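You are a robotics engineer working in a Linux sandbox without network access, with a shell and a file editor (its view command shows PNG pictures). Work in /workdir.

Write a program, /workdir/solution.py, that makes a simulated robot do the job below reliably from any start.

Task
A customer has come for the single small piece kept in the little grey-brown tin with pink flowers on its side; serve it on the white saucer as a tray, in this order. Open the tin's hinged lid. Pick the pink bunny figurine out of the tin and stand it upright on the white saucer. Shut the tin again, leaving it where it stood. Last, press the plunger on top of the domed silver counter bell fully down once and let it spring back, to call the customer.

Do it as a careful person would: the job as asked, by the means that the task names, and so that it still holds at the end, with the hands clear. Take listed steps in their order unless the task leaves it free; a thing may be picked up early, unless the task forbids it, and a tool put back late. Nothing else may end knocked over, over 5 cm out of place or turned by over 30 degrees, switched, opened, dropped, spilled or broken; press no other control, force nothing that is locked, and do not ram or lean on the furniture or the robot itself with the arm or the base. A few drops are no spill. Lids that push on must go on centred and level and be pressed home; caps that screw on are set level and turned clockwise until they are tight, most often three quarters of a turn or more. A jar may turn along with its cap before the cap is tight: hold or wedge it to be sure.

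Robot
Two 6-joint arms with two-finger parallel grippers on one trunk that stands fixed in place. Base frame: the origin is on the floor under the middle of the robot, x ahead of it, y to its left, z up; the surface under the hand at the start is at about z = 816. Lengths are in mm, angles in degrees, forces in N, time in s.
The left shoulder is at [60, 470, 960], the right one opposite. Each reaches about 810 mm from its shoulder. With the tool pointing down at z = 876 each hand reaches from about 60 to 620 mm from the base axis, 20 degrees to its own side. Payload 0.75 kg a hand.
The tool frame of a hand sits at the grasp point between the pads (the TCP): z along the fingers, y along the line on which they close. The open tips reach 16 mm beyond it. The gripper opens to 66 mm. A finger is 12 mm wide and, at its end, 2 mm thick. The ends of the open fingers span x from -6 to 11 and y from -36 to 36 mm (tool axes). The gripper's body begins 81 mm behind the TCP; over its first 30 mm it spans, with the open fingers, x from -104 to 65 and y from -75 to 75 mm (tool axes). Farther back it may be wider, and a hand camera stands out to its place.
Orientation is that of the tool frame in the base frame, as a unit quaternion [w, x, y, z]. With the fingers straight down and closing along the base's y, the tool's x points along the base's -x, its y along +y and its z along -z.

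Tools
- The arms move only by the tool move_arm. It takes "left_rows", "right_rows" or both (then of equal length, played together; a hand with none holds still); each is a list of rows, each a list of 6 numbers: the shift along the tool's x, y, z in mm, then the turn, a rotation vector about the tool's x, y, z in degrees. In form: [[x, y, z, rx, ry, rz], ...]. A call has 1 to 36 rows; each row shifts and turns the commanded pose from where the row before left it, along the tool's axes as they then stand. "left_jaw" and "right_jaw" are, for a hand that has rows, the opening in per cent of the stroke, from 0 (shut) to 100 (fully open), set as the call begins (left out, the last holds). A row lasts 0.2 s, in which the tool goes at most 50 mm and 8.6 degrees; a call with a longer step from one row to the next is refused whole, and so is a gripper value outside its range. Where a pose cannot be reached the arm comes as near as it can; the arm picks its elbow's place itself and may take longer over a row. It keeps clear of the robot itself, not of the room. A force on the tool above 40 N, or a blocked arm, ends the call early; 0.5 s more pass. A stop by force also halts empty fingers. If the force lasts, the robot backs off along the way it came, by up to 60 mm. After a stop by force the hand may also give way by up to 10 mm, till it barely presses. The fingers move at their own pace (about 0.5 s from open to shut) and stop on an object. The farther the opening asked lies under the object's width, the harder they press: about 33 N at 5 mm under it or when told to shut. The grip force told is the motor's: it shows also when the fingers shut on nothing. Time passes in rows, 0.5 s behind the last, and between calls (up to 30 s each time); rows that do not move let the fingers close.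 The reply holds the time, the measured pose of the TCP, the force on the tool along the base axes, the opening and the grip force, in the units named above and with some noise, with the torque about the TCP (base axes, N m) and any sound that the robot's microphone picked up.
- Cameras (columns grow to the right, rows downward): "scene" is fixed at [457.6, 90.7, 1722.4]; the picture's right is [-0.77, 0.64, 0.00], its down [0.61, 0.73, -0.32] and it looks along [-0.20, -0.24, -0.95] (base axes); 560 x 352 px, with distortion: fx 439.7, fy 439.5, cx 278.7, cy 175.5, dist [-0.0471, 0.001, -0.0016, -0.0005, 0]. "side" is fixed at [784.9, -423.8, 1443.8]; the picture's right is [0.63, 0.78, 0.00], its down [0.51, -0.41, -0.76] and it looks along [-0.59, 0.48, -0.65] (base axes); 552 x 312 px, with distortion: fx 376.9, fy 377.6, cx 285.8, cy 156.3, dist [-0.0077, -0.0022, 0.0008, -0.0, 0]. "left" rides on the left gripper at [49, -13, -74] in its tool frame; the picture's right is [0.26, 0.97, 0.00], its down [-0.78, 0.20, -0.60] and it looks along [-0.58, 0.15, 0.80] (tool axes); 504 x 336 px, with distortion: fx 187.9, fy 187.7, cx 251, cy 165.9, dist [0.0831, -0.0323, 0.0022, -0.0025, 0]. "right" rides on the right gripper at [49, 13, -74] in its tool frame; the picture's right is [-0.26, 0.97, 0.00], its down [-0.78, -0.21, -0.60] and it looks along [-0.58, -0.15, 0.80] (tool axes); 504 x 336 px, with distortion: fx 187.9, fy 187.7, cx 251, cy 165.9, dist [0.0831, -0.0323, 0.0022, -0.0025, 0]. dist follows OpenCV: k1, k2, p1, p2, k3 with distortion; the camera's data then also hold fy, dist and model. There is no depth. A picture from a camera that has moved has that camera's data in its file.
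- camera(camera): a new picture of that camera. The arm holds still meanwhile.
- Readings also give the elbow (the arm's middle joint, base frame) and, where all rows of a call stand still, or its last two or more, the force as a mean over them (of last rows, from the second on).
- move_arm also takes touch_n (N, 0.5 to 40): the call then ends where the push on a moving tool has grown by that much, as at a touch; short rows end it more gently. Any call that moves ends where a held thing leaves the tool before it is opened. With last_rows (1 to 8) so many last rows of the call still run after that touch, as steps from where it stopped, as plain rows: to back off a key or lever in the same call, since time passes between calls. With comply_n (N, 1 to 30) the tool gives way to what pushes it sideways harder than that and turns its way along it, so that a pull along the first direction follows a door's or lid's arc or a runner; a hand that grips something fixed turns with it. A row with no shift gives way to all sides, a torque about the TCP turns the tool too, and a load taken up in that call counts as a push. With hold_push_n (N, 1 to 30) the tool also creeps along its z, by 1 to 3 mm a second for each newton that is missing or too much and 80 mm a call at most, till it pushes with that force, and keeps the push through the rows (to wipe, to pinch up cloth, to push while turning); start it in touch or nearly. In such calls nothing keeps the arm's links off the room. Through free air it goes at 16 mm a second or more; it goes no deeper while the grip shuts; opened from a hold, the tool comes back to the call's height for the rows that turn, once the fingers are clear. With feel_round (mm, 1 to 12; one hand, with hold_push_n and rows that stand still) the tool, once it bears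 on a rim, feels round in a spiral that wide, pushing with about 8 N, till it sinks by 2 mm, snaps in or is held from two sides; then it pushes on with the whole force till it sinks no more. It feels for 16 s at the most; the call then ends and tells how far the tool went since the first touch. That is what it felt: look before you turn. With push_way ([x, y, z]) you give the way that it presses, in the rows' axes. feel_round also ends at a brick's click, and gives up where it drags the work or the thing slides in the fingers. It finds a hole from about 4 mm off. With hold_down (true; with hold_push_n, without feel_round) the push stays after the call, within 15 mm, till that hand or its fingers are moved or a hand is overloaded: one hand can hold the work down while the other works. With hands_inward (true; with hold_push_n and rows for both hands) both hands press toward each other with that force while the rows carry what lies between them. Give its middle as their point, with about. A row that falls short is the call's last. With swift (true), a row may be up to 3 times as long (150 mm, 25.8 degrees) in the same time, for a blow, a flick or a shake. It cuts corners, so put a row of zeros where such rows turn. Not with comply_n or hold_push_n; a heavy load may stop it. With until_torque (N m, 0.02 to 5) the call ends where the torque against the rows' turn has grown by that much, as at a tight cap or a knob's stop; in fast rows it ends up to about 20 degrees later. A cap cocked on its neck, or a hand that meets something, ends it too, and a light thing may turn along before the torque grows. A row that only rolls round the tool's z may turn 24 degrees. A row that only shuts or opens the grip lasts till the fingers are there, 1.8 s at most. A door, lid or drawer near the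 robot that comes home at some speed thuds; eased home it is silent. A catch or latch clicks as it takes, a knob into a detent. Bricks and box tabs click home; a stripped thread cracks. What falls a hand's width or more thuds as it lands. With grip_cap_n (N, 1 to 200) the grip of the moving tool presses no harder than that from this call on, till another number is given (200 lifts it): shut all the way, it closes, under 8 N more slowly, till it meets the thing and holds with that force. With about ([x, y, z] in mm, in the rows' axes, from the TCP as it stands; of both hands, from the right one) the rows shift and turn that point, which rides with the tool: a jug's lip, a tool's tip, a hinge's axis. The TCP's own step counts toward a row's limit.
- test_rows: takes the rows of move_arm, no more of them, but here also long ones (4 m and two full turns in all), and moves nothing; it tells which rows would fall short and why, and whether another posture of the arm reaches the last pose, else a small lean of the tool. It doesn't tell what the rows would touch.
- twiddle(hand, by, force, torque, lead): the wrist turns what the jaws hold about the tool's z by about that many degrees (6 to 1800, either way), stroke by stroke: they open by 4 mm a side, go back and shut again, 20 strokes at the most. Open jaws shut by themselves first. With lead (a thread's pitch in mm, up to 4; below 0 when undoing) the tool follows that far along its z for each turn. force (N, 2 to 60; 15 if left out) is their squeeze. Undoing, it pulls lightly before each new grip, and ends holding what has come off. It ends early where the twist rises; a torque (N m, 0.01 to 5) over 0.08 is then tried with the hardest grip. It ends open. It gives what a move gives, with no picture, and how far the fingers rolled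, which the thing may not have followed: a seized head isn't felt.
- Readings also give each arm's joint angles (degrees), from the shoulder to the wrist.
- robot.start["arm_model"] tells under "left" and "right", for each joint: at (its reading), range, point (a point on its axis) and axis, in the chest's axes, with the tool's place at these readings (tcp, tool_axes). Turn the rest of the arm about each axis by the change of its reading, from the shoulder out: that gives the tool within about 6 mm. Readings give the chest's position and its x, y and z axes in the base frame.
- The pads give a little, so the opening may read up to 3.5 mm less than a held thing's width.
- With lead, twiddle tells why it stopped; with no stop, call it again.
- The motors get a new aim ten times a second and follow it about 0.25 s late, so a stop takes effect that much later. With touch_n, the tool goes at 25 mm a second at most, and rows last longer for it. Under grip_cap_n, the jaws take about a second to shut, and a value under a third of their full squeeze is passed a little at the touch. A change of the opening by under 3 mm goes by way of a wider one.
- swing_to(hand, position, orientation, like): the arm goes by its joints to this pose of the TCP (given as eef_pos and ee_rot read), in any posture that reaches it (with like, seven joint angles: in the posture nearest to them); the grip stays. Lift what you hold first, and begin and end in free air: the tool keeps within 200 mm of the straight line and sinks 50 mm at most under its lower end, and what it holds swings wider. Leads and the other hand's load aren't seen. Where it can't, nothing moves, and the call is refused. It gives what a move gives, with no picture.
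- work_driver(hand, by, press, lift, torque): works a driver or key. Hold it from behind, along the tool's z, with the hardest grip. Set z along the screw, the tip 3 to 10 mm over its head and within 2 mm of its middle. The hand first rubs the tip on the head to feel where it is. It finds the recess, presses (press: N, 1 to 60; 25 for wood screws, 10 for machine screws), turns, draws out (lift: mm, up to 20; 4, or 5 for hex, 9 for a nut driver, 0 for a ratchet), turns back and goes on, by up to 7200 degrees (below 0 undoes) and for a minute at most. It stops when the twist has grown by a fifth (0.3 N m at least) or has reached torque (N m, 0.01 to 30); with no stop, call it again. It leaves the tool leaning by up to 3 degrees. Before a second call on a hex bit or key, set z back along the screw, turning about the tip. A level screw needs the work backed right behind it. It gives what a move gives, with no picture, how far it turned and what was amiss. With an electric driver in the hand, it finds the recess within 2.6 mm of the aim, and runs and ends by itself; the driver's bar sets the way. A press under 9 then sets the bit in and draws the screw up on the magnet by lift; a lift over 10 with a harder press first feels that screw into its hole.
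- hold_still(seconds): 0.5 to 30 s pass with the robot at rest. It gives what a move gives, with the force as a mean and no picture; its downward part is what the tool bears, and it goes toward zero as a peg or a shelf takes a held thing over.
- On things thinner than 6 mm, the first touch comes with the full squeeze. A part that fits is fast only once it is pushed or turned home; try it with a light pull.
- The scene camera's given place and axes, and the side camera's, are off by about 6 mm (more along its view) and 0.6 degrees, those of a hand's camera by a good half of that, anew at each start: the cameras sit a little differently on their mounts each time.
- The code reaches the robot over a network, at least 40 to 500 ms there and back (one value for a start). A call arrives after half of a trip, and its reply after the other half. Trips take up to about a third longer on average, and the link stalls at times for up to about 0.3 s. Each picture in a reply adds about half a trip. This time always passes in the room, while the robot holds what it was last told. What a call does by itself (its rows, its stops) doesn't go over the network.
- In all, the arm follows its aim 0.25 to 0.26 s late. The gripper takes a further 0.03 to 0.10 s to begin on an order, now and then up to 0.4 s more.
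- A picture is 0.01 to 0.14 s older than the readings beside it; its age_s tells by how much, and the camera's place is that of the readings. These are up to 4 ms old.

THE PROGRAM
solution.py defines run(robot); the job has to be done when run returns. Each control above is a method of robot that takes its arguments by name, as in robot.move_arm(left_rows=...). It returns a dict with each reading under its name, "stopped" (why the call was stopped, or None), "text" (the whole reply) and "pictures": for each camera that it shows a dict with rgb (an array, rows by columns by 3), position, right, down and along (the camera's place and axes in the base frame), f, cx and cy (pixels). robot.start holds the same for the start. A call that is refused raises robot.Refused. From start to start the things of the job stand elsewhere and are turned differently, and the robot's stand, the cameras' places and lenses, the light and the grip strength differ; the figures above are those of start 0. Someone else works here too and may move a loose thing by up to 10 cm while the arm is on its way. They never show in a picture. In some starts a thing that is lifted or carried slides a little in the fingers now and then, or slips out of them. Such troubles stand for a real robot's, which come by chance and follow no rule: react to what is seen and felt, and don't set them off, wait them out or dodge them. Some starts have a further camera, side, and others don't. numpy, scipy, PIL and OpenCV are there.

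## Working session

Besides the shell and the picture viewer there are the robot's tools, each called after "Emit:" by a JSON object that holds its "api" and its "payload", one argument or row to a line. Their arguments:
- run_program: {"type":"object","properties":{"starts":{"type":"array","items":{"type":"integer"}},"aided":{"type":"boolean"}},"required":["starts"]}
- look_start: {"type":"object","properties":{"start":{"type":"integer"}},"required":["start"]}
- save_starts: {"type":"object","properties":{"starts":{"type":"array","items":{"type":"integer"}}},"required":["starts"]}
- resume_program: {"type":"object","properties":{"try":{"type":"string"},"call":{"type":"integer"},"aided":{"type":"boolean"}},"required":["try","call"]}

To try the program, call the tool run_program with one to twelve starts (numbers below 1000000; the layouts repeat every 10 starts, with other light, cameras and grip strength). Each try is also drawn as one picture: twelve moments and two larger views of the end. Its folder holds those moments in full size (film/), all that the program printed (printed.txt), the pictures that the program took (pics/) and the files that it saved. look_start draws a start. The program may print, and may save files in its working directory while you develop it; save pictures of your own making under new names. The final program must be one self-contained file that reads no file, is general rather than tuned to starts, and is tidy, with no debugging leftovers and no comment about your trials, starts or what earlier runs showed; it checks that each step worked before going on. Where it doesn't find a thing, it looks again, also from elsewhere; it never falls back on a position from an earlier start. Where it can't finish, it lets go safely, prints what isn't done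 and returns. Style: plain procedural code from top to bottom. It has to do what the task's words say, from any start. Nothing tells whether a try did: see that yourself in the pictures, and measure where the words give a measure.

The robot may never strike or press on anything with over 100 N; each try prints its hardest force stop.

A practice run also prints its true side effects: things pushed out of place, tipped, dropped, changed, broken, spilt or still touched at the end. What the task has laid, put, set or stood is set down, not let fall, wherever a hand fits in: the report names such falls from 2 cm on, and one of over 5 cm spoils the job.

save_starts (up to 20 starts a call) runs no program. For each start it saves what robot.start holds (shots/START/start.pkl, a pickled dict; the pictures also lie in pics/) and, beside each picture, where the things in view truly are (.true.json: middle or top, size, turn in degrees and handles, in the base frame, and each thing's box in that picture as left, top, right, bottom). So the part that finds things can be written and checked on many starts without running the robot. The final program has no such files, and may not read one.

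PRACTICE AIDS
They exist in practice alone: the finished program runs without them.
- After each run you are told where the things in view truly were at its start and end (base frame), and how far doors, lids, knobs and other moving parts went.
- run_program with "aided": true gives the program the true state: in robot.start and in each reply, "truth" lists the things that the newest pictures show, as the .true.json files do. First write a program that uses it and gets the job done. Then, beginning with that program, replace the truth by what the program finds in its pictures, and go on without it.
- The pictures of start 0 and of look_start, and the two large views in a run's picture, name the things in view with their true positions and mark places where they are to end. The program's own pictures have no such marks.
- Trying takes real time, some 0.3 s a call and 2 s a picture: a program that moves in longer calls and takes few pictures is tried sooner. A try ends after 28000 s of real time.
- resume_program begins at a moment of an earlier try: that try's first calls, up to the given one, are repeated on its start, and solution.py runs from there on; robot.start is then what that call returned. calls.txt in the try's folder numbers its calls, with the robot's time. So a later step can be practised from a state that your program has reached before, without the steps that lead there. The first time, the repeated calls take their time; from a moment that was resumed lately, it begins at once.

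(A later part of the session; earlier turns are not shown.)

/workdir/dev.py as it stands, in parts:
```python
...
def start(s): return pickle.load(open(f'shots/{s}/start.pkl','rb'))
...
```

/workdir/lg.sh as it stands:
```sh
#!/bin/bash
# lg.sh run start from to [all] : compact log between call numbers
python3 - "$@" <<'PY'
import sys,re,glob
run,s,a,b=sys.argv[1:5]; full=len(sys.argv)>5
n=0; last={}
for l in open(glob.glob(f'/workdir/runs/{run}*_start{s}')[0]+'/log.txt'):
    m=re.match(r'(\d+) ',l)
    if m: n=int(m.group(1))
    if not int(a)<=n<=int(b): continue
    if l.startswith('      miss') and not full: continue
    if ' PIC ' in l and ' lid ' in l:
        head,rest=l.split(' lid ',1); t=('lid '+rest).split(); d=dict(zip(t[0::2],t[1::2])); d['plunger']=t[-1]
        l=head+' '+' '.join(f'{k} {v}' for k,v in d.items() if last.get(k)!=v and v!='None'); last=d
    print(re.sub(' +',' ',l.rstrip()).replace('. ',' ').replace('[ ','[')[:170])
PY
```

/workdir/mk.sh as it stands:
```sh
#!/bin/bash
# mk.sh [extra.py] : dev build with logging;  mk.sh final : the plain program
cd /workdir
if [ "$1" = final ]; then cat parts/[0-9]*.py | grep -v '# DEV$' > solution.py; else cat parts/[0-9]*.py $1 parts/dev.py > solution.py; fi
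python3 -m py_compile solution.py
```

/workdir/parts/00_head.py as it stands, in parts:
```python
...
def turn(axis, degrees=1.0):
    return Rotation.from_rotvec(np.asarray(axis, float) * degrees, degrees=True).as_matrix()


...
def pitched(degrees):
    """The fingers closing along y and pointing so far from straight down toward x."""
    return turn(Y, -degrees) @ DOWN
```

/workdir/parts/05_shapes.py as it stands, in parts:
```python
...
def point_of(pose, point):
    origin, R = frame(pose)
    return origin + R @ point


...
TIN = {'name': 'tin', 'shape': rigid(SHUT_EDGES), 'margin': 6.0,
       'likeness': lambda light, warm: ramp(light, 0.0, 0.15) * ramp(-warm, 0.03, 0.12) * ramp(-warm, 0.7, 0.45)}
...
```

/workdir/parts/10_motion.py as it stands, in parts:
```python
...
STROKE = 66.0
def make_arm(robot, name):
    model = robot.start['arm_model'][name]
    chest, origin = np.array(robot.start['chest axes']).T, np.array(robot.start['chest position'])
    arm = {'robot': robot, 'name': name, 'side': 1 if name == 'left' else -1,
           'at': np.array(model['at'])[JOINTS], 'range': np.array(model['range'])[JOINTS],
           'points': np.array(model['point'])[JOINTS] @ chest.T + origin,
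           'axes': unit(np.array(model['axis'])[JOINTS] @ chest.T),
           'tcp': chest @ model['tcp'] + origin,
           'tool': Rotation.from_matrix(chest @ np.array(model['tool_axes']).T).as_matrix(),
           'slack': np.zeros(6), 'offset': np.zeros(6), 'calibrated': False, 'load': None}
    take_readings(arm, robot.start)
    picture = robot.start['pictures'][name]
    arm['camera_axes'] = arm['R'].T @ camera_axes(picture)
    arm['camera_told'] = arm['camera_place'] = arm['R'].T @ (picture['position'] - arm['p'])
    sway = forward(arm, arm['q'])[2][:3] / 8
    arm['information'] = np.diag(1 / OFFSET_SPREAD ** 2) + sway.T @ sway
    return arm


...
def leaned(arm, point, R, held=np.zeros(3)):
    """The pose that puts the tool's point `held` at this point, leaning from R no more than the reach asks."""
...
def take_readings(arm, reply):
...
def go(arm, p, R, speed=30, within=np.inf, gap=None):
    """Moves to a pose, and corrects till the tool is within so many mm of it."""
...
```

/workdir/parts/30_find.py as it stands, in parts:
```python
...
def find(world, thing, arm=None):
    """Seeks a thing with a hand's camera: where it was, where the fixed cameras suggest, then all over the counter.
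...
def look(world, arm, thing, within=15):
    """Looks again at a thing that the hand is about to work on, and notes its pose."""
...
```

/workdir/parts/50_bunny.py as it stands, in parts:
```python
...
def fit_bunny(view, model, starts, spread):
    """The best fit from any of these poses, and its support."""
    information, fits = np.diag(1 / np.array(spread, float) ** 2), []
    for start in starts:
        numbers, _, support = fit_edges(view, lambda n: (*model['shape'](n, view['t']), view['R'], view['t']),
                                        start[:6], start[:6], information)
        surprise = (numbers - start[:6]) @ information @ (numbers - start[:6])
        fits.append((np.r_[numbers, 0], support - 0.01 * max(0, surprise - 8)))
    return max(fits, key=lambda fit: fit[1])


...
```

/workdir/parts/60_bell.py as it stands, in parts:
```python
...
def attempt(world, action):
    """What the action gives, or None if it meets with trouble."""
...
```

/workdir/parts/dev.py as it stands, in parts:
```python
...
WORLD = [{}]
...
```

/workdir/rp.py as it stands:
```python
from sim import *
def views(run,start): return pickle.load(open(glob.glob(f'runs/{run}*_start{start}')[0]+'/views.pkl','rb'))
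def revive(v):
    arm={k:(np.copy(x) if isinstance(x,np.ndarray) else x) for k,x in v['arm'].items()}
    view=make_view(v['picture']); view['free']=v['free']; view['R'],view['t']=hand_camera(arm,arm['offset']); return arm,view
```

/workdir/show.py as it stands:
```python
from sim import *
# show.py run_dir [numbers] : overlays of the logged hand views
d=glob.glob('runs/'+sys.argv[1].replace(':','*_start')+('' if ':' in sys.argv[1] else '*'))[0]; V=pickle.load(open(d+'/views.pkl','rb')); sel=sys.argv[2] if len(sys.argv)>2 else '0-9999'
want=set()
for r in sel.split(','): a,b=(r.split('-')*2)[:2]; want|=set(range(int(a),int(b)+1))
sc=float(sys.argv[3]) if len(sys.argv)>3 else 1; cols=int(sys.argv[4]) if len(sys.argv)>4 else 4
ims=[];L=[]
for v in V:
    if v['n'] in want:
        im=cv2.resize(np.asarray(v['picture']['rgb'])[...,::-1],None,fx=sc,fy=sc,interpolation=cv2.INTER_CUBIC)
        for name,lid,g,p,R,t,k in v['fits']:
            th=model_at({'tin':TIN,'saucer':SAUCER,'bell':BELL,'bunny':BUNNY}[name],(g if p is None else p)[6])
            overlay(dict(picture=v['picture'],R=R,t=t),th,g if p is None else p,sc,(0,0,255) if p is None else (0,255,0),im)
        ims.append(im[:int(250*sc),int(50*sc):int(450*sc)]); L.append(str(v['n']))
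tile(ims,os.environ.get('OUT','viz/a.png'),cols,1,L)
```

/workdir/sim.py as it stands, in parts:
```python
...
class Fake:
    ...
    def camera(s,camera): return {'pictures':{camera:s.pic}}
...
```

```bash
cd /workdir && ./lg.sh 017 102 36 70 | cut -c1-200; ls runs/017_start102 runs/017_start102/film; cat sim.py
```

```text
36 r t109 6 [399.6 -51 928.4] F [10 17 -4.] gap 45.7 0.0
37 r t111 7 [400 -50.4 976.9] F [1 -1 -8.] gap 45.7 0.1
38 r t114 11 [371.7 -49.3 978.7] F [-10 -15 -6.] gap 65.7 0.0
39 PIC right
 seen tin [414.3 -42 815.8 0.1 0.1 2.9 95.9] support 0.99 offset [1.1 0.9 -0.7 -1.6 0.8 1 ]
== serve_bunny
40 r t116 4 [380.4 -47.9 978.8] F [-6 -8 -0.] gap 65.7 0.1
41 PIC right
 seen tin [414.5 -42.7 815.9 0.1 0 3.1 95.8] support 0.99 offset [1.2 0.8 -0.7 -1.7 0.9 1 ]
 bunny in tin [418.3 -43.7 820.1 0.4 0.5 -18.5 0 ] support 0.88
42 r t120 8 [424.5 -44.6 923.2] F [-15 -19 -3.] gap 45.8 0.0
43 PIC right
 seen tin [413.7 -45.8 816.2 0 -0 3.1 95.8] support 0.93 offset [1.2 0.9 -0.8 -1.7 0.9 1 ]
 bunny in tin [417.2 -45 820.7 0.7 0.4 1.4 0 ] support 0.89
44 r t124 7 [422.7 -50.5 902 ] F [4 7 5.] gap 45.8 0.2
45 r t125 3 [424.8 -49.5 904.9] F [-1 -2 -7.] gap 45.8 0.0
46 PIC right
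 seen tin [412.5 -46.4 816.5 0.1 -0.1 3.1 91.5] support 0.99 offset [1.2 1.1 -0.8 -1.7 1 1 ]
47 r t129 14 [421.8 -47.7 867.5] F [5 6 6.] gap 45.8 0.2
48 PIC right
49 r t131 4 [421.5 -47.8 867 ] F [0 2 4.] gap 33.7 17.3
50 PIC right
51 r t138 25 [420.6 -50.1 950.3] F [0 0 0.] gap 0.2 17.0 stopped in row 25 (right hand): the held thing left the tool; the commanded pose is now the measured one
Trouble: the bunny slipped out of the fingers.
52 l t139 4 [266 480.8 1057.6] F [1 0 -0.] gap 66.0 0.1
53 l t140 1 [266 480.8 1057.6] F [0 -0 1.] gap 66.0 0.0
54 r t142 4 [420.7 -50.1 950.2] F [-0 -1 1.] gap 14.2 0.1
55 r t143 1 [420.7 -50.1 950.2] F [0 -0 1.] gap 14.2 0.1
56 r t146 10 [408.4 -50.2 970.8] F [1 -2 -9.] gap 14.2 0.0
57 r t148 7 [380.6 -53.2 982.3] F [13 20 2.] gap 65.6 0.2
58 PIC right
 seen tin [412.1 -50.4 815.9 -0 0 5.2 91.4] support 1.00 offset [1.2 1.1 -0.9 -1.7 1.1 1 ]
 bunny in tin [416.8 -60.6 819.9 -0 0.1 -2 0 ] support 0.47
59 r t151 4 [377.4 -57.1 979.7] F [11 20 3.] gap 65.6 0.1
60 PIC right
 seen tin [412.4 -50.3 816 0 0.1 5.3 91.4] support 0.99 offset [1.2 1.1 -0.9 -1.8 1 1 ]
 bunny in tin [414.5 -62 819.9 -0 -0.4 13.6 0 ] support 0.50
61 r t158 25 [267.2 -478.8 1058.8] F [5 0 -6.] gap 65.6 0.1
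62 PIC scene
63 l t164 26 [638.8 221.6 946.6] F [-22 12 -3.] gap 66.0 0.1
64 PIC left
65 PIC side
66 l t167 6 [638.4 222 972.5] F [26 -13 3.] gap 66.0 0.0
67 l t170 11 [551.1 319.4 970.8] F [18 -7 -0.] gap 66.0 0.1
68 PIC left
69 l t173 10 [547 428.3 966.7] F [19 -2 0.] gap 66.0 0.0
70 PIC left
runs/017_start102:
calls.txt
film
film.png
log.txt
pics
printed.txt
solution.py
views.pkl

runs/017_start102/film:
00_0s.png
01_51s.png
02_101s.png
03_148s.png
04_203s.png
05_275s.png
06_422s.png
07_576s.png
08_770s.png
09_886s.png
10_999s.png
11_1125s.png
from dev import *
import time,sys
np.set_printoptions(suppress=True, precision=2, linewidth=200)
import os
exec(''.join(open('parts/'+f).read() for f in sorted(os.listdir('parts')) if f[0].isdigit()))
NAMES={'tin':'floral tin','saucer':'saucer','bell':'counter bell'}
class Fake:
    def __init__(s,st): s.start=st
    def camera(s,camera): return {'pictures':{camera:s.pic}}
def overlay(view,thing,pose,s=2,col=(0,255,0),im=None):
    if im is None:
        im=np.asarray(view['picture']['rgb'])[...,::-1].copy(); im[~view['free']]=im[~view['free']]*0.7+30; im=cv2.resize(im,None,fx=s,fy=s,interpolation=cv2.INTER_CUBIC)
    if pose is not None:
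        e,b=thing['shape'](pose,view['t']); ok=showing(e[:,0],e,b,view['t'])
        for a in project(view,(e[ok,0]-view['t'])@view['R']): cv2.circle(im,tuple(((a+.5)*s).astype(int)),1,col,-1)
    return im
```

```bash
cd /workdir && python3 show.py 017:102 41,46,48,50,58,60 2 2; cat runs/017_start102/printed.txt | tail -20
```

```text
51 Trouble: the bunny slipped out of the fingers.
77 Trouble: the bunny is not as it was.
131 Trouble: the bunny is not to be found.
183 Trouble: the bunny is not to be found.
232 Trouble: no arm can get at the bunny.
286 Trouble: the bunny is not to be found.
338 Trouble: the bunny is not to be found.
388 Trouble: the bunny is not to be found.
392 Not done: standing the bunny on the saucer, shutting the tin, ringing the bell.
```

View /workdir/viz/a.png

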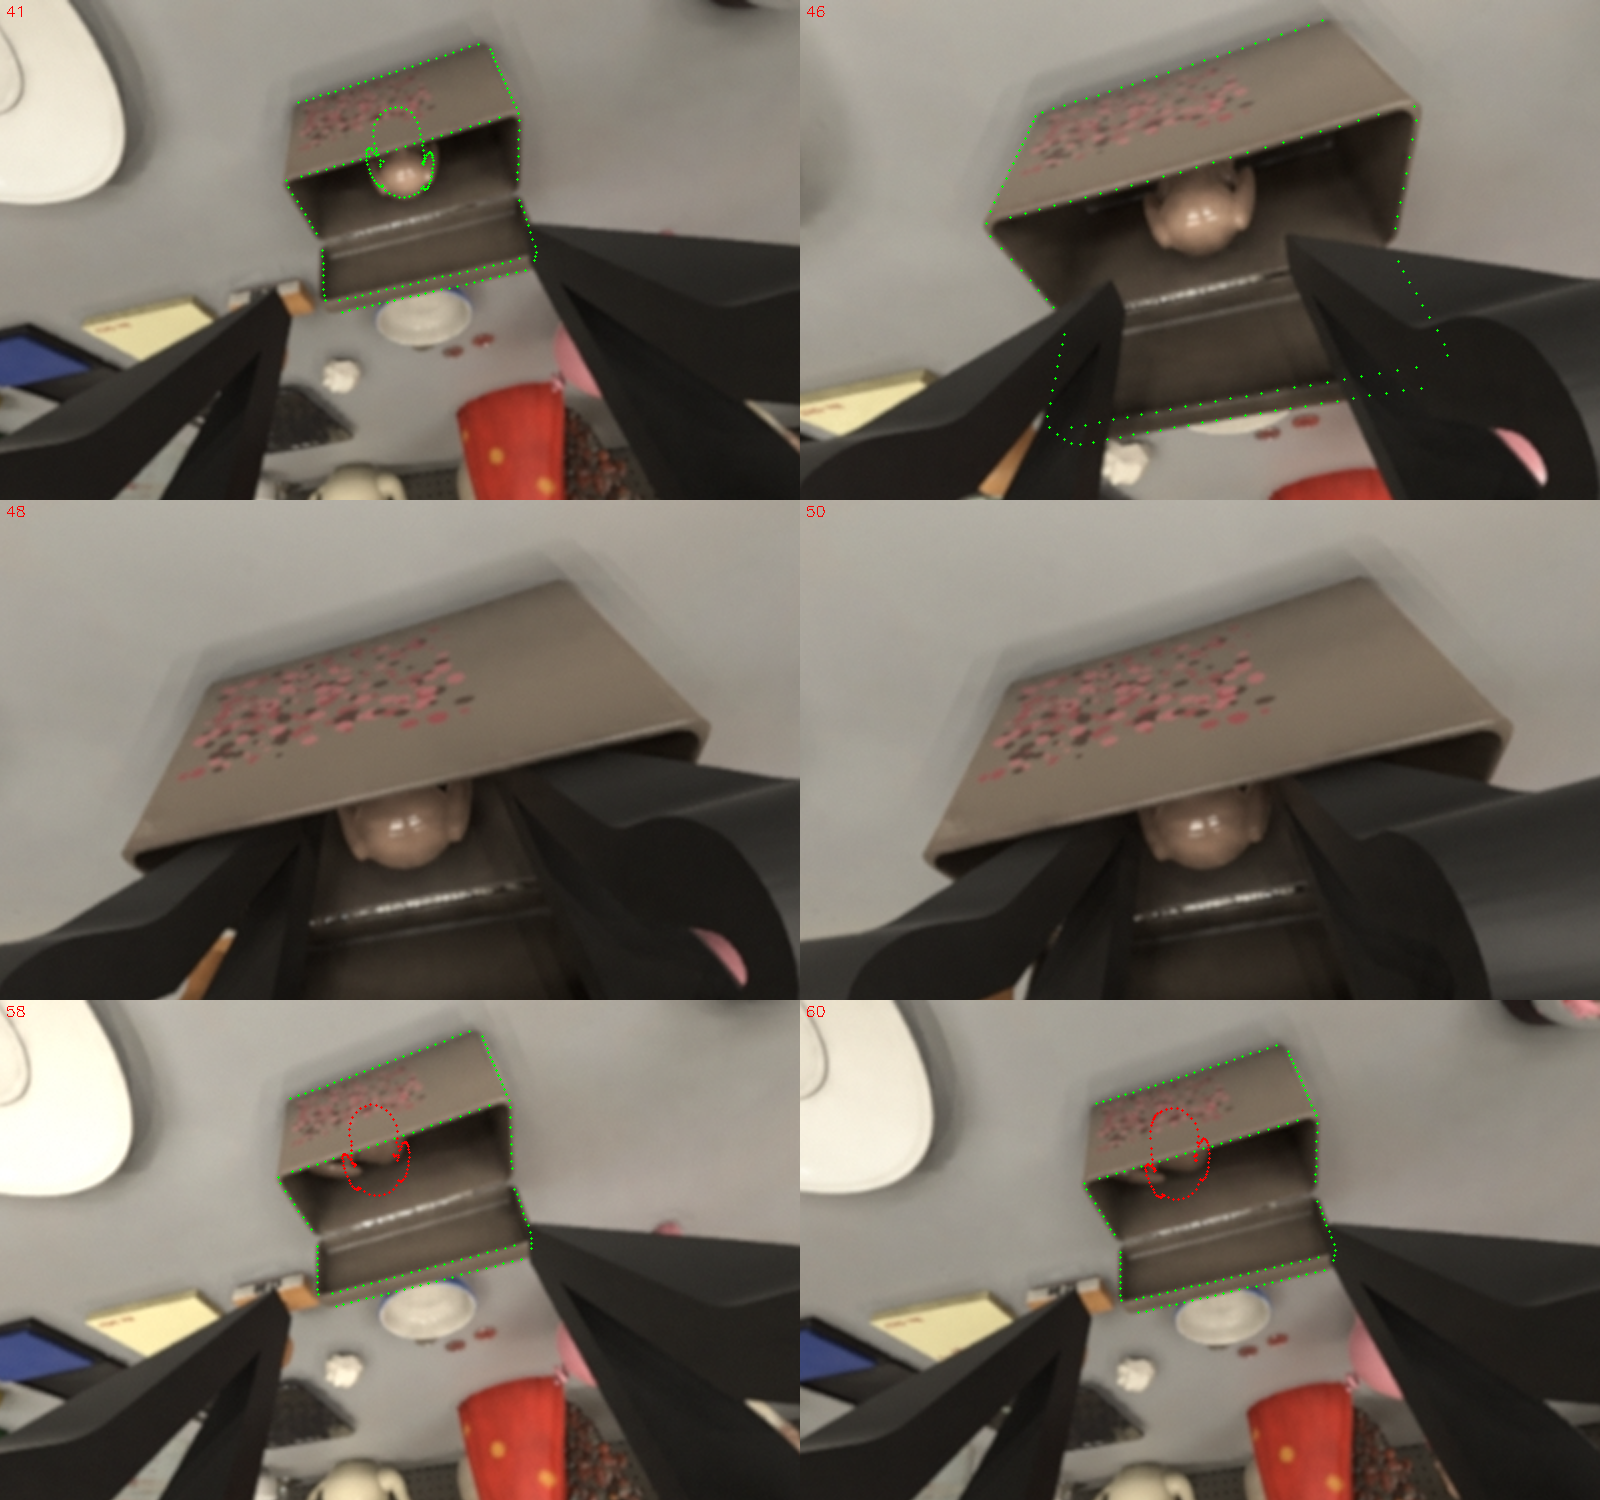

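View /workdir/runs/017_start102/film.png

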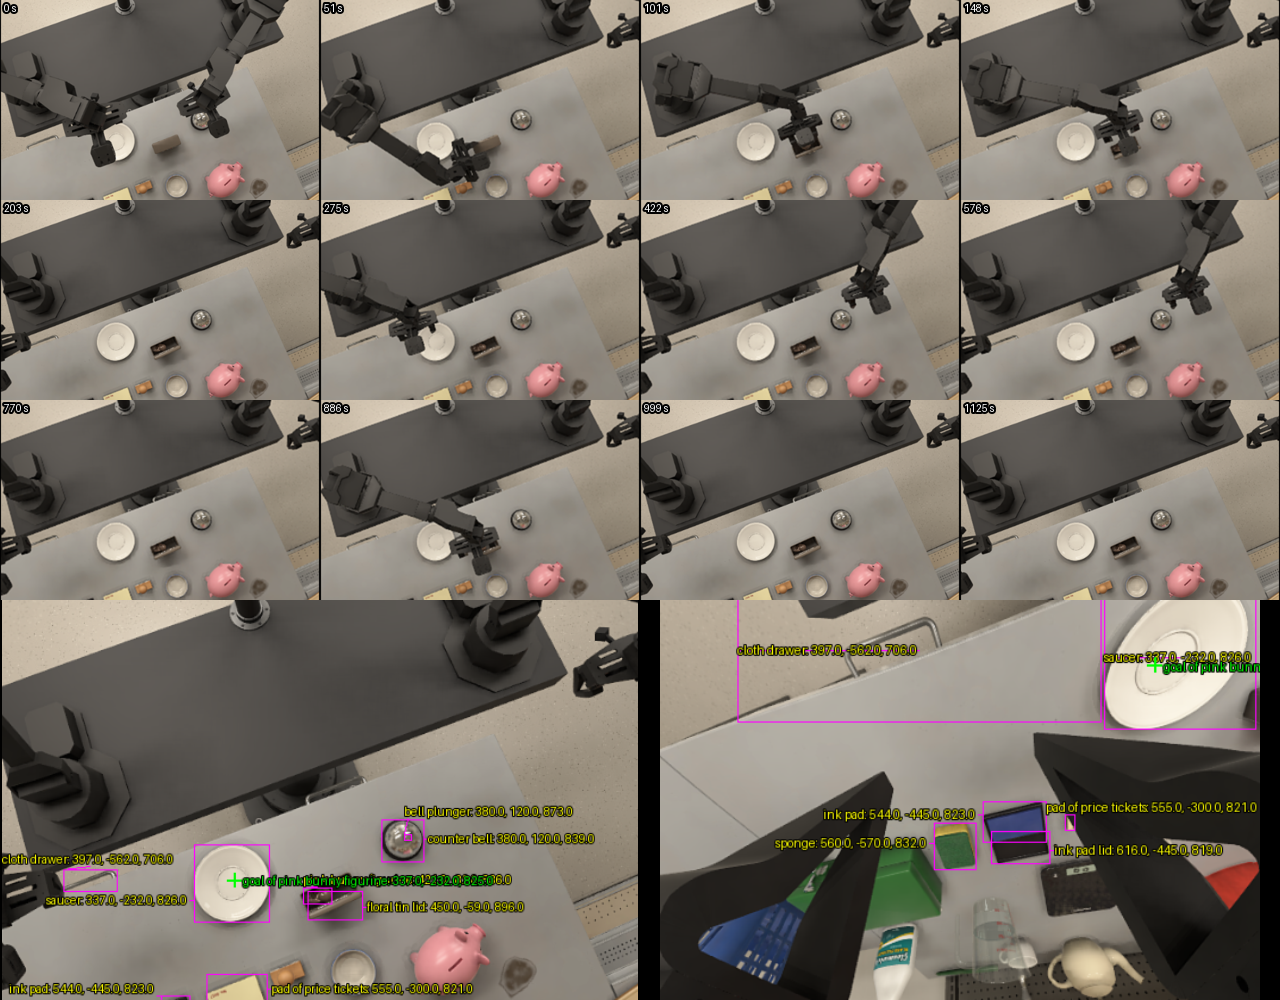

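```bash
cd /workdir && cat play2.py | head -60; cat dev.py | head -40; sed -n 50,62p runs/017_start102/calls.txt | cut -c1-200
```

```text
from sim import *
rows=[]
for f in sorted(glob.glob('runs/0[1-9]*/joints.pkl')):
    s=int(f.split('start')[1].split('/')[0]); st=start(s%10); A={n:make_arm(Fake(st),n) for n in ('left','right')}
    for n,name,k,q0,s0,goal,q1,s1,miss in pickle.load(open(f,'rb')):
        if miss is None or k>12 or np.abs(goal-q0).max()>14: continue
        p,R,_=forward(A[name],q1); r=length((wrist(p,R)-A[name]['points'][1])[:2])
        for j in range(6):
            d=goal[j]-q0[j]
            if abs(d)>.3 and abs(s0[j])>=PLAY[j]-1e-6: rows.append((j,np.sign(d)*s0[j]<0,r,np.sign(d)*(q1[j]-goal[j]),s%10,np.sign(d)))
a=np.array(rows)
for j in range(6):
    for rev in (0,1):
        o=[]
        for lo,hi in ((0,400),(400,480),(480,545),(545,600)):
            m=a[(a[:,0]==j)&(a[:,1]==rev)&(a[:,2]>=lo)&(a[:,2]<hi),3]
            o.append('%3d %5.2f±%.2f'%(len(m),np.median(m),1.48*np.median(abs(m-np.median(m)))) if len(m) else ' '*14)
        print(j,'rev' if rev else 'on ',' | '.join(o))
import numpy as np, cv2, json, pickle, glob
from scipy.spatial.transform import Rotation as Rot
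from tile import tile
def loadpic(path):
    d=json.load(open(path[:-4]+'.json'))
    for k in ('position','right','down','along','dist'): d[k]=np.array(d[k],float)
    d['rgb']=cv2.imread(path)[...,::-1].copy()
    return d
def camR(c):
    R=np.column_stack([c['right'],c['down'],c['along']])
    u,_,v=np.linalg.svd(R); return u@v
def proj(c,P,R=None,t=None):
    R=camR(c) if R is None else R; t=c['position'] if t is None else t
    Q=(np.asarray(P,float)-t)@R
    x=Q[...,0]/Q[...,2]; y=Q[...,1]/Q[...,2]
    k1,k2,p1,p2,k3=c['dist']; r2=x*x+y*y
    g=1+r2*(k1+r2*(k2+r2*k3))
    xd=x*g+2*p1*x*y+p2*(r2+2*x*x); yd=y*g+p1*(r2+2*y*y)+2*p2*x*y
    return np.stack([c['f']*xd+c['cx'],c['fy']*yd+c['cy']],-1)
def q2R(q): return Rot.from_quat([q[1],q[2],q[3],q[0]]).as_matrix()
def boxedges(lo,hi):
    E=[]
    for ax in range(3):
        o=[a for a in range(3) if a!=ax]
        for s in (0,1):
            for t in (0,1):
                a=np.array(lo,float); 
                a[o[0]]=(lo,hi)[s][o[0]]; a[o[1]]=(lo,hi)[t][o[1]]
                b=a.copy(); b[ax]=hi[ax]; E.append(np.linspace(a,b,12))
    return E
def draw(im,pts,col,s=1):
    cv2.polylines(im,[np.round(((pts+0.5)*s-0.5)*16).astype(np.int32)],False,col,1,cv2.LINE_AA,4)
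def truth(s):
    T={}
    for f in glob.glob(f'shots/{s}/pics/*.true.json'):
        for t in json.load(open(f))['things']: T[t['name']]=t
    return T
def start(s): return pickle.load(open(f'shots/{s}/start.pkl','rb'))
def front(c,P):
    Q=(np.asarray(P,float)-c['position'])@camR(c)
50 131.2 s camera
51 137.9 s move_arm
52 139.4 s move_arm
53 140.3 s move_arm
54 141.9 s move_arm
55 142.9 s move_arm
56 145.7 s move_arm
57 147.8 s move_arm
58 148.0 s camera
59 150.8 s move_arm
60 151.0 s camera
61 158.0 s move_arm
62 158.2 s camera
```

```bash
cd /workdir && cat > mkres.py <<'EOF'
from sim import *
from rp import *
# mkres.py run start call : writes res.py, which rebuilds the world as logged at or before that call
run_,s,call=sys.argv[1],int(sys.argv[2]),int(sys.argv[3])
V=[v for v in views(run_,s) if v['n']<=call]
st=start(s%10)
def lit(x):
    if isinstance(x,np.ndarray): return 'np.array(%r)'%x.tolist()
    if isinstance(x,dict): return '{'+', '.join('%r: %s'%(k,lit(v)) for k,v in x.items())+'}'
    if isinstance(x,(list,tuple)): return '['+', '.join(lit(v) for v in x)+']'
    if isinstance(x,np.generic): return repr(x.item())
    return repr(x)
arms={}
for v in V: arms[v['arm']['name']]={k:v['arm'][k] for k in ('at','points','axes','tcp','tool','offset','information','camera_place','calibrated')}
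w=dict(V[-1]['world'])
open('res.py','w').write(f'''

def resumed(robot):
    pictures = {{c: robot.camera(camera=c)['pictures'][c] for c in ('left', 'right', 'scene')}}
    robot.start = dict(robot.start, arm_model={lit(st['arm_model'])}, pictures=pictures)
    world = dict({lit(w)}, robot=robot, arms=[make_arm(robot, 'left'), make_arm(robot, 'right')])
    for arm in world['arms']:
        arm.update({lit(arms)}.get(arm['name'], {{}}))
        take_readings(arm, robot.start)
    WORLD[0] = world
    return world
''')
EOF
python3 mkres.py 017 102 60 && cat > ex1.py <<'EOF'

def run(robot):
    world = resumed(robot)
    arm = world['arms'][1]
    tin = world['tin']
    for heading, up, pitch in ((0, 185, 30), (60, 170, 25), (90, 150, 25), (90, 130, 10)):
        R = turn(Z, heading + tin[5]) @ pitched(pitch)
        go(arm, *leaned(arm, point_of(tin, [0, 0, up + 20]), R, arm['camera_place']), gap=STROKE)
        look(world, arm, TIN)
EOF
./mk.sh "res.py ex1.py"
```

```text
(no output)
```

Emit:
{"api": "resume_program", "payload": {
  "try": "017_start102",
  "call": 60,
  "aided": true
}}

```text
start 102: the program crashed; ended at 153 s after 5 calls; force stops 0; side effects: pink bunny tipped; pink bunny was dropped, not set down; pink bunny figurine was let fall 8 cm into its place; picture: runs/018_start102/film.png
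truly, at the start (base frame, mm): floral tin lid middle [420.0, -50.0, 884.0], turned to -0.0 degrees (shut 0.0, open 100.0); saucer middle [337.0, -232.0, 826.0], turned 149.0 degrees; bell plunger middle [380.0, 120.0, 873.0], slid to -0.0 (shut 0.0, open 6.0); counter bell middle [380.0, 120.0, 839.0], turned -90.0 degrees; floral tin middle [419.0, -50.0, 846.0], turned -90.0 degrees; piggy bank middle [618.0, 104.0, 874.0], turned -70.0 degrees; tag drawer middle [397.0, 42.0, 706.0], slid to 0.0 (shut 0.0, open 340.0); dip dish middle [580.0, -70.0, 831.0], turned -90.0 degrees; rubber price stamp middle [540.0, -190.0, 855.0], turned -90.0 degrees; pad of price tickets middle [555.0, -300.0, 821.0], turned -90.0 degrees; coin middle [685.0, -20.0, 817.0], turned -90.0 degrees; coin middle [672.0, -85.0, 817.0], turned 50.0 degrees; coin middle [700.0, -55.0, 817.0], turned -20.0 degrees
truly, at the end (base frame, mm): floral tin lid middle [450.0, -38.0, 896.0], turned to 90.2 degrees (shut 0.0, open 100.0); pink bunny figurine middle [419.0, -28.0, 832.0], turned -166.0 degrees; saucer middle [337.0, -232.0, 826.0], turned 149.0 degrees; bell plunger middle [380.0, 120.0, 873.0], slid to -0.0 (shut 0.0, open 6.0); floral tin middle [422.0, -39.0, 846.0], turned -89.0 degrees; dip dish middle [580.0, -70.0, 831.0], turned -90.0 degrees; rubber price stamp middle [540.0, -190.0, 855.0], turned -90.0 degrees; piggy bank middle [618.0, 104.0, 874.0], turned -70.0 degrees; coin middle [672.0, -85.0, 817.0], turned 50.0 degrees; coin middle [685.0, -20.0, 817.0], turned -90.0 degrees; coin middle [700.0, -55.0, 817.0], turned -20.0 degrees; ball of wrapping paper middle [680.0, -184.0, 830.0]; counter bell middle [380.0, 120.0, 839.0], turned -90.0 degrees; pad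 of price tickets middle [555.0, -300.0, 821.0], turned -90.0 degrees; tag drawer middle [397.0, 42.0, 706.0], slid to 0.0 (shut 0.0, open 340.0); harvest angel figurine middle [888.0, 17.0, 998.0], turned -62.0 degrees
truly, parts that move: floral tin lid turns from 0 (shut) to 100 (open) degrees: -0 at the start, -0 to 90.2 on the way, 90.2 at the end; bell plunger slides from 0 (shut) to 6 (open) mm: -0 at the start, -0 to -0 on the way, -0 at the end; tag drawer slides from 0 (shut) to 340 (open) mm: 0 at the start, 0 to 0 on the way, 0 at the end; cloth drawer slides from 0 (shut) to 340 (open) mm: 0 at the start, 0 to 0 on the way, 0 at the end; ink pad lid turns from 0 (shut) to 180 (open) degrees: 180 at the start, 180 to 180 on the way, 180 at the end; kitchen scale tare button slides from 0 (shut) to 2 (open) mm: -0 at the start, -0 to -0 on the way, -0 at the end
Traceback (most recent call last):
  File "solution.py", line 1412, in run
    try: _run(Logged(robot))
         ~~~~^^^^^^^^^^^^^^^
  File "solution.py", line 1367, in run
    look(world, arm, TIN)
    ~~~~^^^^^^^^^^^^^^^^^
  File "solution.py", line 766, in look
    raise Trouble(f"the {thing['name']} is not where it was")
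<run_path>.Trouble: the tin is not where it was
```

```bash
cd /workdir && cat > ex1.py <<'EOF'

def run(robot):
    world = resumed(robot)
    arm = world['arms'][1]
    find(world, TIN, arm)
    tin = world['tin']
    for heading, up, pitch in ((0, 185, 30), (60, 170, 25), (90, 150, 25), (90, 150, 10)):
        R = turn(Z, heading + tin[5]) @ pitched(pitch)
        go(arm, *leaned(arm, point_of(tin, [0, 0, up + 20]), R, arm['camera_place']), gap=STROKE)
        look(world, arm, TIN)
EOF
./mk.sh "res.py ex1.py"
```

```text
(no output)
```

Emit:
{"api": "resume_program", "payload": {
  "try": "017_start102",
  "call": 60,
  "aided": true
}}

```text
start 102: the program crashed; ended at 159 s after 7 calls; force stops 0; side effects: pink bunny tipped; pink bunny was dropped, not set down; pink bunny figurine was let fall 8 cm into its place; picture: runs/019_start102/film.png
truly, at the start (base frame, mm): floral tin lid middle [420.0, -50.0, 884.0], turned to -0.0 degrees (shut 0.0, open 100.0); saucer middle [337.0, -232.0, 826.0], turned 149.0 degrees; bell plunger middle [380.0, 120.0, 873.0], slid to -0.0 (shut 0.0, open 6.0); counter bell middle [380.0, 120.0, 839.0], turned -90.0 degrees; floral tin middle [419.0, -50.0, 846.0], turned -90.0 degrees; piggy bank middle [618.0, 104.0, 874.0], turned -70.0 degrees; tag drawer middle [397.0, 42.0, 706.0], slid to 0.0 (shut 0.0, open 340.0); dip dish middle [580.0, -70.0, 831.0], turned -90.0 degrees; rubber price stamp middle [540.0, -190.0, 855.0], turned -90.0 degrees; pad of price tickets middle [555.0, -300.0, 821.0], turned -90.0 degrees; coin middle [685.0, -20.0, 817.0], turned -90.0 degrees; coin middle [672.0, -85.0, 817.0], turned 50.0 degrees; coin middle [700.0, -55.0, 817.0], turned -20.0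 degrees
truly, at the end (base frame, mm): floral tin lid middle [450.0, -38.0, 896.0], turned to 90.2 degrees (shut 0.0, open 100.0); pink bunny figurine middle [419.0, -28.0, 832.0], turned -166.0 degrees; saucer middle [337.0, -232.0, 826.0], turned 149.0 degrees; bell plunger middle [380.0, 120.0, 873.0], slid to -0.0 (shut 0.0, open 6.0); floral tin middle [422.0, -39.0, 846.0], turned -89.0 degrees; dip dish middle [580.0, -70.0, 831.0], turned -90.0 degrees; rubber price stamp middle [540.0, -190.0, 855.0], turned -90.0 degrees; piggy bank middle [618.0, 104.0, 874.0], turned -70.0 degrees; coin middle [672.0, -85.0, 817.0], turned 50.0 degrees; coin middle [685.0, -20.0, 817.0], turned -90.0 degrees; counter bell middle [380.0, 120.0, 839.0], turned -90.0 degrees; coin middle [700.0, -55.0, 817.0], turned -20.0 degrees; ball of wrapping paper middle [680.0, -184.0, 830.0]; pad of price tickets middle [555.0, -300.0, 821.0], turned -90.0 degrees; tag drawer middle [397.0, 42.0, 706.0], slid to 0.0 (shut 0.0, open 340.0); harvest angel figurine middle [888.0, 17.0, 998.0], turned -62.0 degrees
truly, parts that move: floral tin lid turns from 0 (shut) to 100 (open) degrees: -0 at the start, -0 to 90.2 on the way, 90.2 at the end; bell plunger slides from 0 (shut) to 6 (open) mm: -0 at the start, -0 to -0 on the way, -0 at the end; tag drawer slides from 0 (shut) to 340 (open) mm: 0 at the start, 0 to 0 on the way, 0 at the end
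Traceback (most recent call last):
  File "solution.py", line 1413, in run
    try: _run(Logged(robot))
         ~~~~^^^^^^^^^^^^^^^
  File "solution.py", line 1368, in run
    look(world, arm, TIN)
    ~~~~^^^^^^^^^^^^^^^^^
  File "solution.py", line 766, in look
    raise Trouble(f"the {thing['name']} is not where it was")
<run_path>.Trouble: the tin is not where it was
```

```bash
cd /workdir && cat runs/019_start102/log.txt | grep -v miss | cut -c1-200; python3 show.py 019:102 0-100 2 3
```

```text
1 PIC left lid 90.2 tin 422,-39,846/-89.0/0 bunny 419,-28,832/-166.0/83 saucer 337,-232,826 bell 380,120,839 -0.0
2 PIC right lid 90.2 tin 422,-39,846/-89.0/0 bunny 419,-28,832/-166.0/83 saucer 337,-232,826 bell 380,120,839 -0.0
3 PIC scene lid 90.2 tin 422,-39,846/-89.0/0 bunny 419,-28,832/-166.0/83 saucer 337,-232,826 bell 380,120,839 -0.0
4 r t152 3 [378.4 -58.5 979.3] F [10. 20.  2.] gap 65.8 0.2  
5 PIC right lid 90.2 tin 422,-39,846/-89.0/0 bunny 419,-28,832/-166.0/83 saucer 337,-232,826 bell 380,120,839 -0.0
   seen tin [410.2 -29.2 816.3   0.1   0.2   3.2  89.6] support 0.99 offset [ 1.2  1.2 -0.8 -1.8  1.   1. ]
6 r t159 10 [501.8 -41.  999.1] F [-16. -19.  -6.] gap 65.8 0.1  
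7 PIC right lid 90.2 tin 422,-39,846/-89.0/0 bunny 419,-28,832/-166.0/83 saucer 337,-232,826 bell 380,120,839 -0.0
   seen tin [410.2 -29.2 816.3   0.1   0.2   3.2  89.6] support 0.00 offset [ 1.2  1.2 -0.8 -1.8  1.   1. ]
```

View /workdir/viz/a.png

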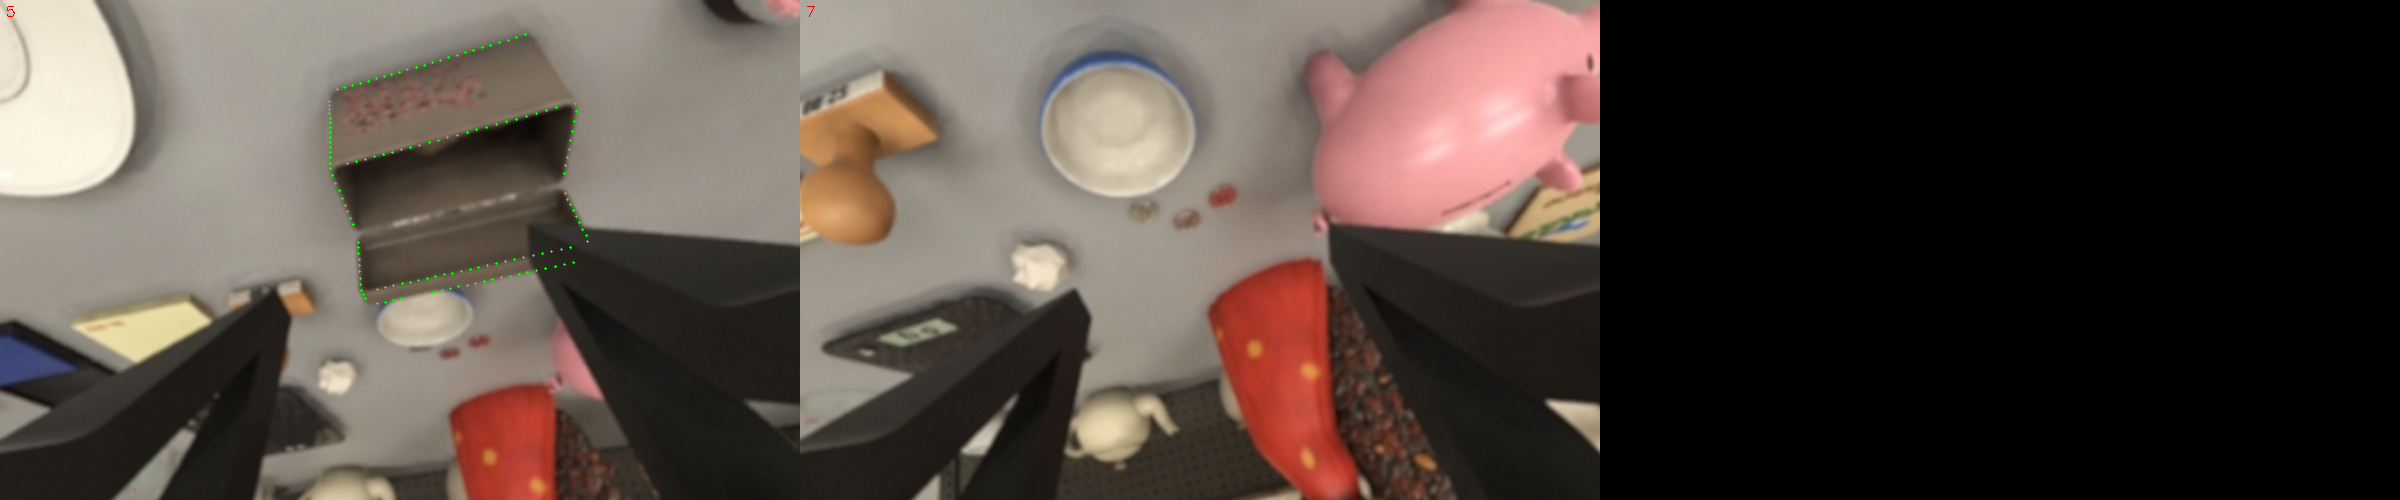

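```bash
cd /workdir && cat > ex1.py <<'EOF'

def run(robot):
    world = resumed(robot)
    arm = world['arms'][1]
    find(world, TIN, arm)
    tin = world['tin']
    for heading, up, pitch, y in ((90, 190, 15, -90), (90, 190, 0, -55), (90, 150, 0, -55), (90, 130, 15, -80)):
        R = turn(Z, heading + tin[5]) @ pitched(pitch)
        go(arm, *leaned(arm, point_of(tin, [-12 if up < 160 else 0, y, up + 20]), R, arm['camera_place']), gap=3 if up < 160 else STROKE)
        attempt(world, lambda w: look(world, arm, TIN) is None)
EOF
./mk.sh "res.py ex1.py"
```

```text
(no output)
```

Emit:
{"api": "resume_program", "payload": {
  "try": "017_start102",
  "call": 60,
  "aided": true
}}

```text
start 102: the program ran to its end; ended at 174 s after 13 calls; force stops 0; side effects: pink bunny tipped; pink bunny was dropped, not set down; pink bunny figurine was let fall 8 cm into its place; picture: runs/020_start102/film.png
truly, at the start (base frame, mm): floral tin lid middle [420.0, -50.0, 884.0], turned to -0.0 degrees (shut 0.0, open 100.0); saucer middle [337.0, -232.0, 826.0], turned 149.0 degrees; bell plunger middle [380.0, 120.0, 873.0], slid to -0.0 (shut 0.0, open 6.0); counter bell middle [380.0, 120.0, 839.0], turned -90.0 degrees; floral tin middle [419.0, -50.0, 846.0], turned -90.0 degrees; piggy bank middle [618.0, 104.0, 874.0], turned -70.0 degrees; tag drawer middle [397.0, 42.0, 706.0], slid to 0.0 (shut 0.0, open 340.0); dip dish middle [580.0, -70.0, 831.0], turned -90.0 degrees; rubber price stamp middle [540.0, -190.0, 855.0], turned -90.0 degrees; pad of price tickets middle [555.0, -300.0, 821.0], turned -90.0 degrees; coin middle [685.0, -20.0, 817.0], turned -90.0 degrees; coin middle [672.0, -85.0, 817.0], turned 50.0 degrees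; coin middle [700.0, -55.0, 817.0], turned -20.0 degrees
truly, at the end (base frame, mm): floral tin lid middle [450.0, -38.0, 896.0], turned to 90.2 degrees (shut 0.0, open 100.0); pink bunny figurine middle [419.0, -28.0, 832.0], turned -166.0 degrees; saucer middle [337.0, -232.0, 826.0], turned 149.0 degrees; bell plunger middle [380.0, 120.0, 873.0], slid to -0.0 (shut 0.0, open 6.0); floral tin middle [422.0, -39.0, 846.0], turned -89.0 degrees; dip dish middle [580.0, -70.0, 831.0], turned -90.0 degrees; counter bell middle [380.0, 120.0, 839.0], turned -90.0 degrees; rubber price stamp middle [540.0, -190.0, 855.0], turned -90.0 degrees; tag drawer middle [397.0, 42.0, 706.0], slid to 0.0 (shut 0.0, open 340.0); piggy bank middle [618.0, 104.0, 874.0], turned -70.0 degrees; coin middle [672.0, -85.0, 817.0], turned 50.0 degrees; coin middle [685.0, -20.0, 817.0], turned -90.0 degrees; coin middle [700.0, -55.0, 817.0], turned -20.0 degrees; pad of price tickets middle [555.0, -300.0, 821.0], turned -90.0 degrees; ball of wrapping paper middle [680.0, -184.0, 830.0]; ink pad middle [544.0, -445.0, 823.0], turned -90.0 degrees
truly, parts that move: floral tin lid turns from 0 (shut) to 100 (open) degrees: -0 at the start, -0 to 90.2 on the way, 90.2 at the end; bell plunger slides from 0 (shut) to 6 (open) mm: -0 at the start, -0 to -0 on the way, -0 at the end; tag drawer slides from 0 (shut) to 340 (open) mm: 0 at the start, 0 to 0 on the way, 0 at the end
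```

```bash
cd /workdir && cat runs/020_start102/log.txt | grep -v miss | cut -c1-200; python3 show.py 020:102 6-100 2 2
```

```text
1 PIC left lid 90.2 tin 422,-39,846/-89.0/0 bunny 419,-28,832/-166.0/83 saucer 337,-232,826 bell 380,120,839 -0.0
2 PIC right lid 90.2 tin 422,-39,846/-89.0/0 bunny 419,-28,832/-166.0/83 saucer 337,-232,826 bell 380,120,839 -0.0
3 PIC scene lid 90.2 tin 422,-39,846/-89.0/0 bunny 419,-28,832/-166.0/83 saucer 337,-232,826 bell 380,120,839 -0.0
4 r t152 3 [378.4 -58.5 979.3] F [10. 20.  2.] gap 65.8 0.2  
5 PIC right lid 90.2 tin 422,-39,846/-89.0/0 bunny 419,-28,832/-166.0/83 saucer 337,-232,826 bell 380,120,839 -0.0
   seen tin [410.2 -29.2 816.3   0.1   0.2   3.2  89.6] support 0.99 offset [ 1.2  1.2 -0.8 -1.8  1.   1. ]
6 r t163 30 [427.4 -55.  981.3] F [-7. -6.  1.] gap 65.8 0.1  
7 PIC right lid 90.2 tin 422,-39,846/-89.0/0 bunny 419,-28,832/-166.0/83 saucer 337,-232,826 bell 380,120,839 -0.0
   seen tin [419.7 -33.9 815.7  -0.1  -0.    2.6  87.8] support 0.93 offset [ 1.1  1.1 -0.8 -1.7  1.   1. ]
8 r t167 9 [443.1 -17.1 970.9] F [-16. -20.  -4.] gap 65.8 0.0  
9 PIC right lid 90.2 tin 422,-39,846/-89.0/0 bunny 419,-28,832/-166.0/83 saucer 337,-232,826 bell 380,120,839 -0.0
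   seen tin [418.5 -35.6 816.1  -0.    0.    2.9  87.8] support 0.97 offset [ 1.1  1.1 -0.8 -1.7  1.   0.9]
10 r t170 8 [421.2 -28.1 921.9] F [-2. -4.  2.] gap 2.1 0.1  
11 PIC right lid 90.2 tin 422,-39,846/-89.0/0 bunny 419,-28,832/-166.0/83 saucer 337,-232,826 bell 380,120,839 -0.0
   seen tin [417.7 -35.4 815.9   0.1   0.    2.9  89.2] support 0.95 offset [ 1.2  1.1 -0.8 -1.8  1.   1. ]
12 r t173 8 [416.1 -40.4 911.4] F [15. 15. -1.] gap 2.1 0.1  
13 PIC right lid 90.2 tin 422,-39,846/-89.0/0 bunny 419,-28,832/-166.0/83 saucer 337,-232,826 bell 380,120,839 -0.0
   seen tin [417.5 -36.2 816.1  -0.2  -0.2   3.7  88.9] support 0.87 offset [ 1.1  1.2 -0.8 -1.6  1.1  1. ]
```

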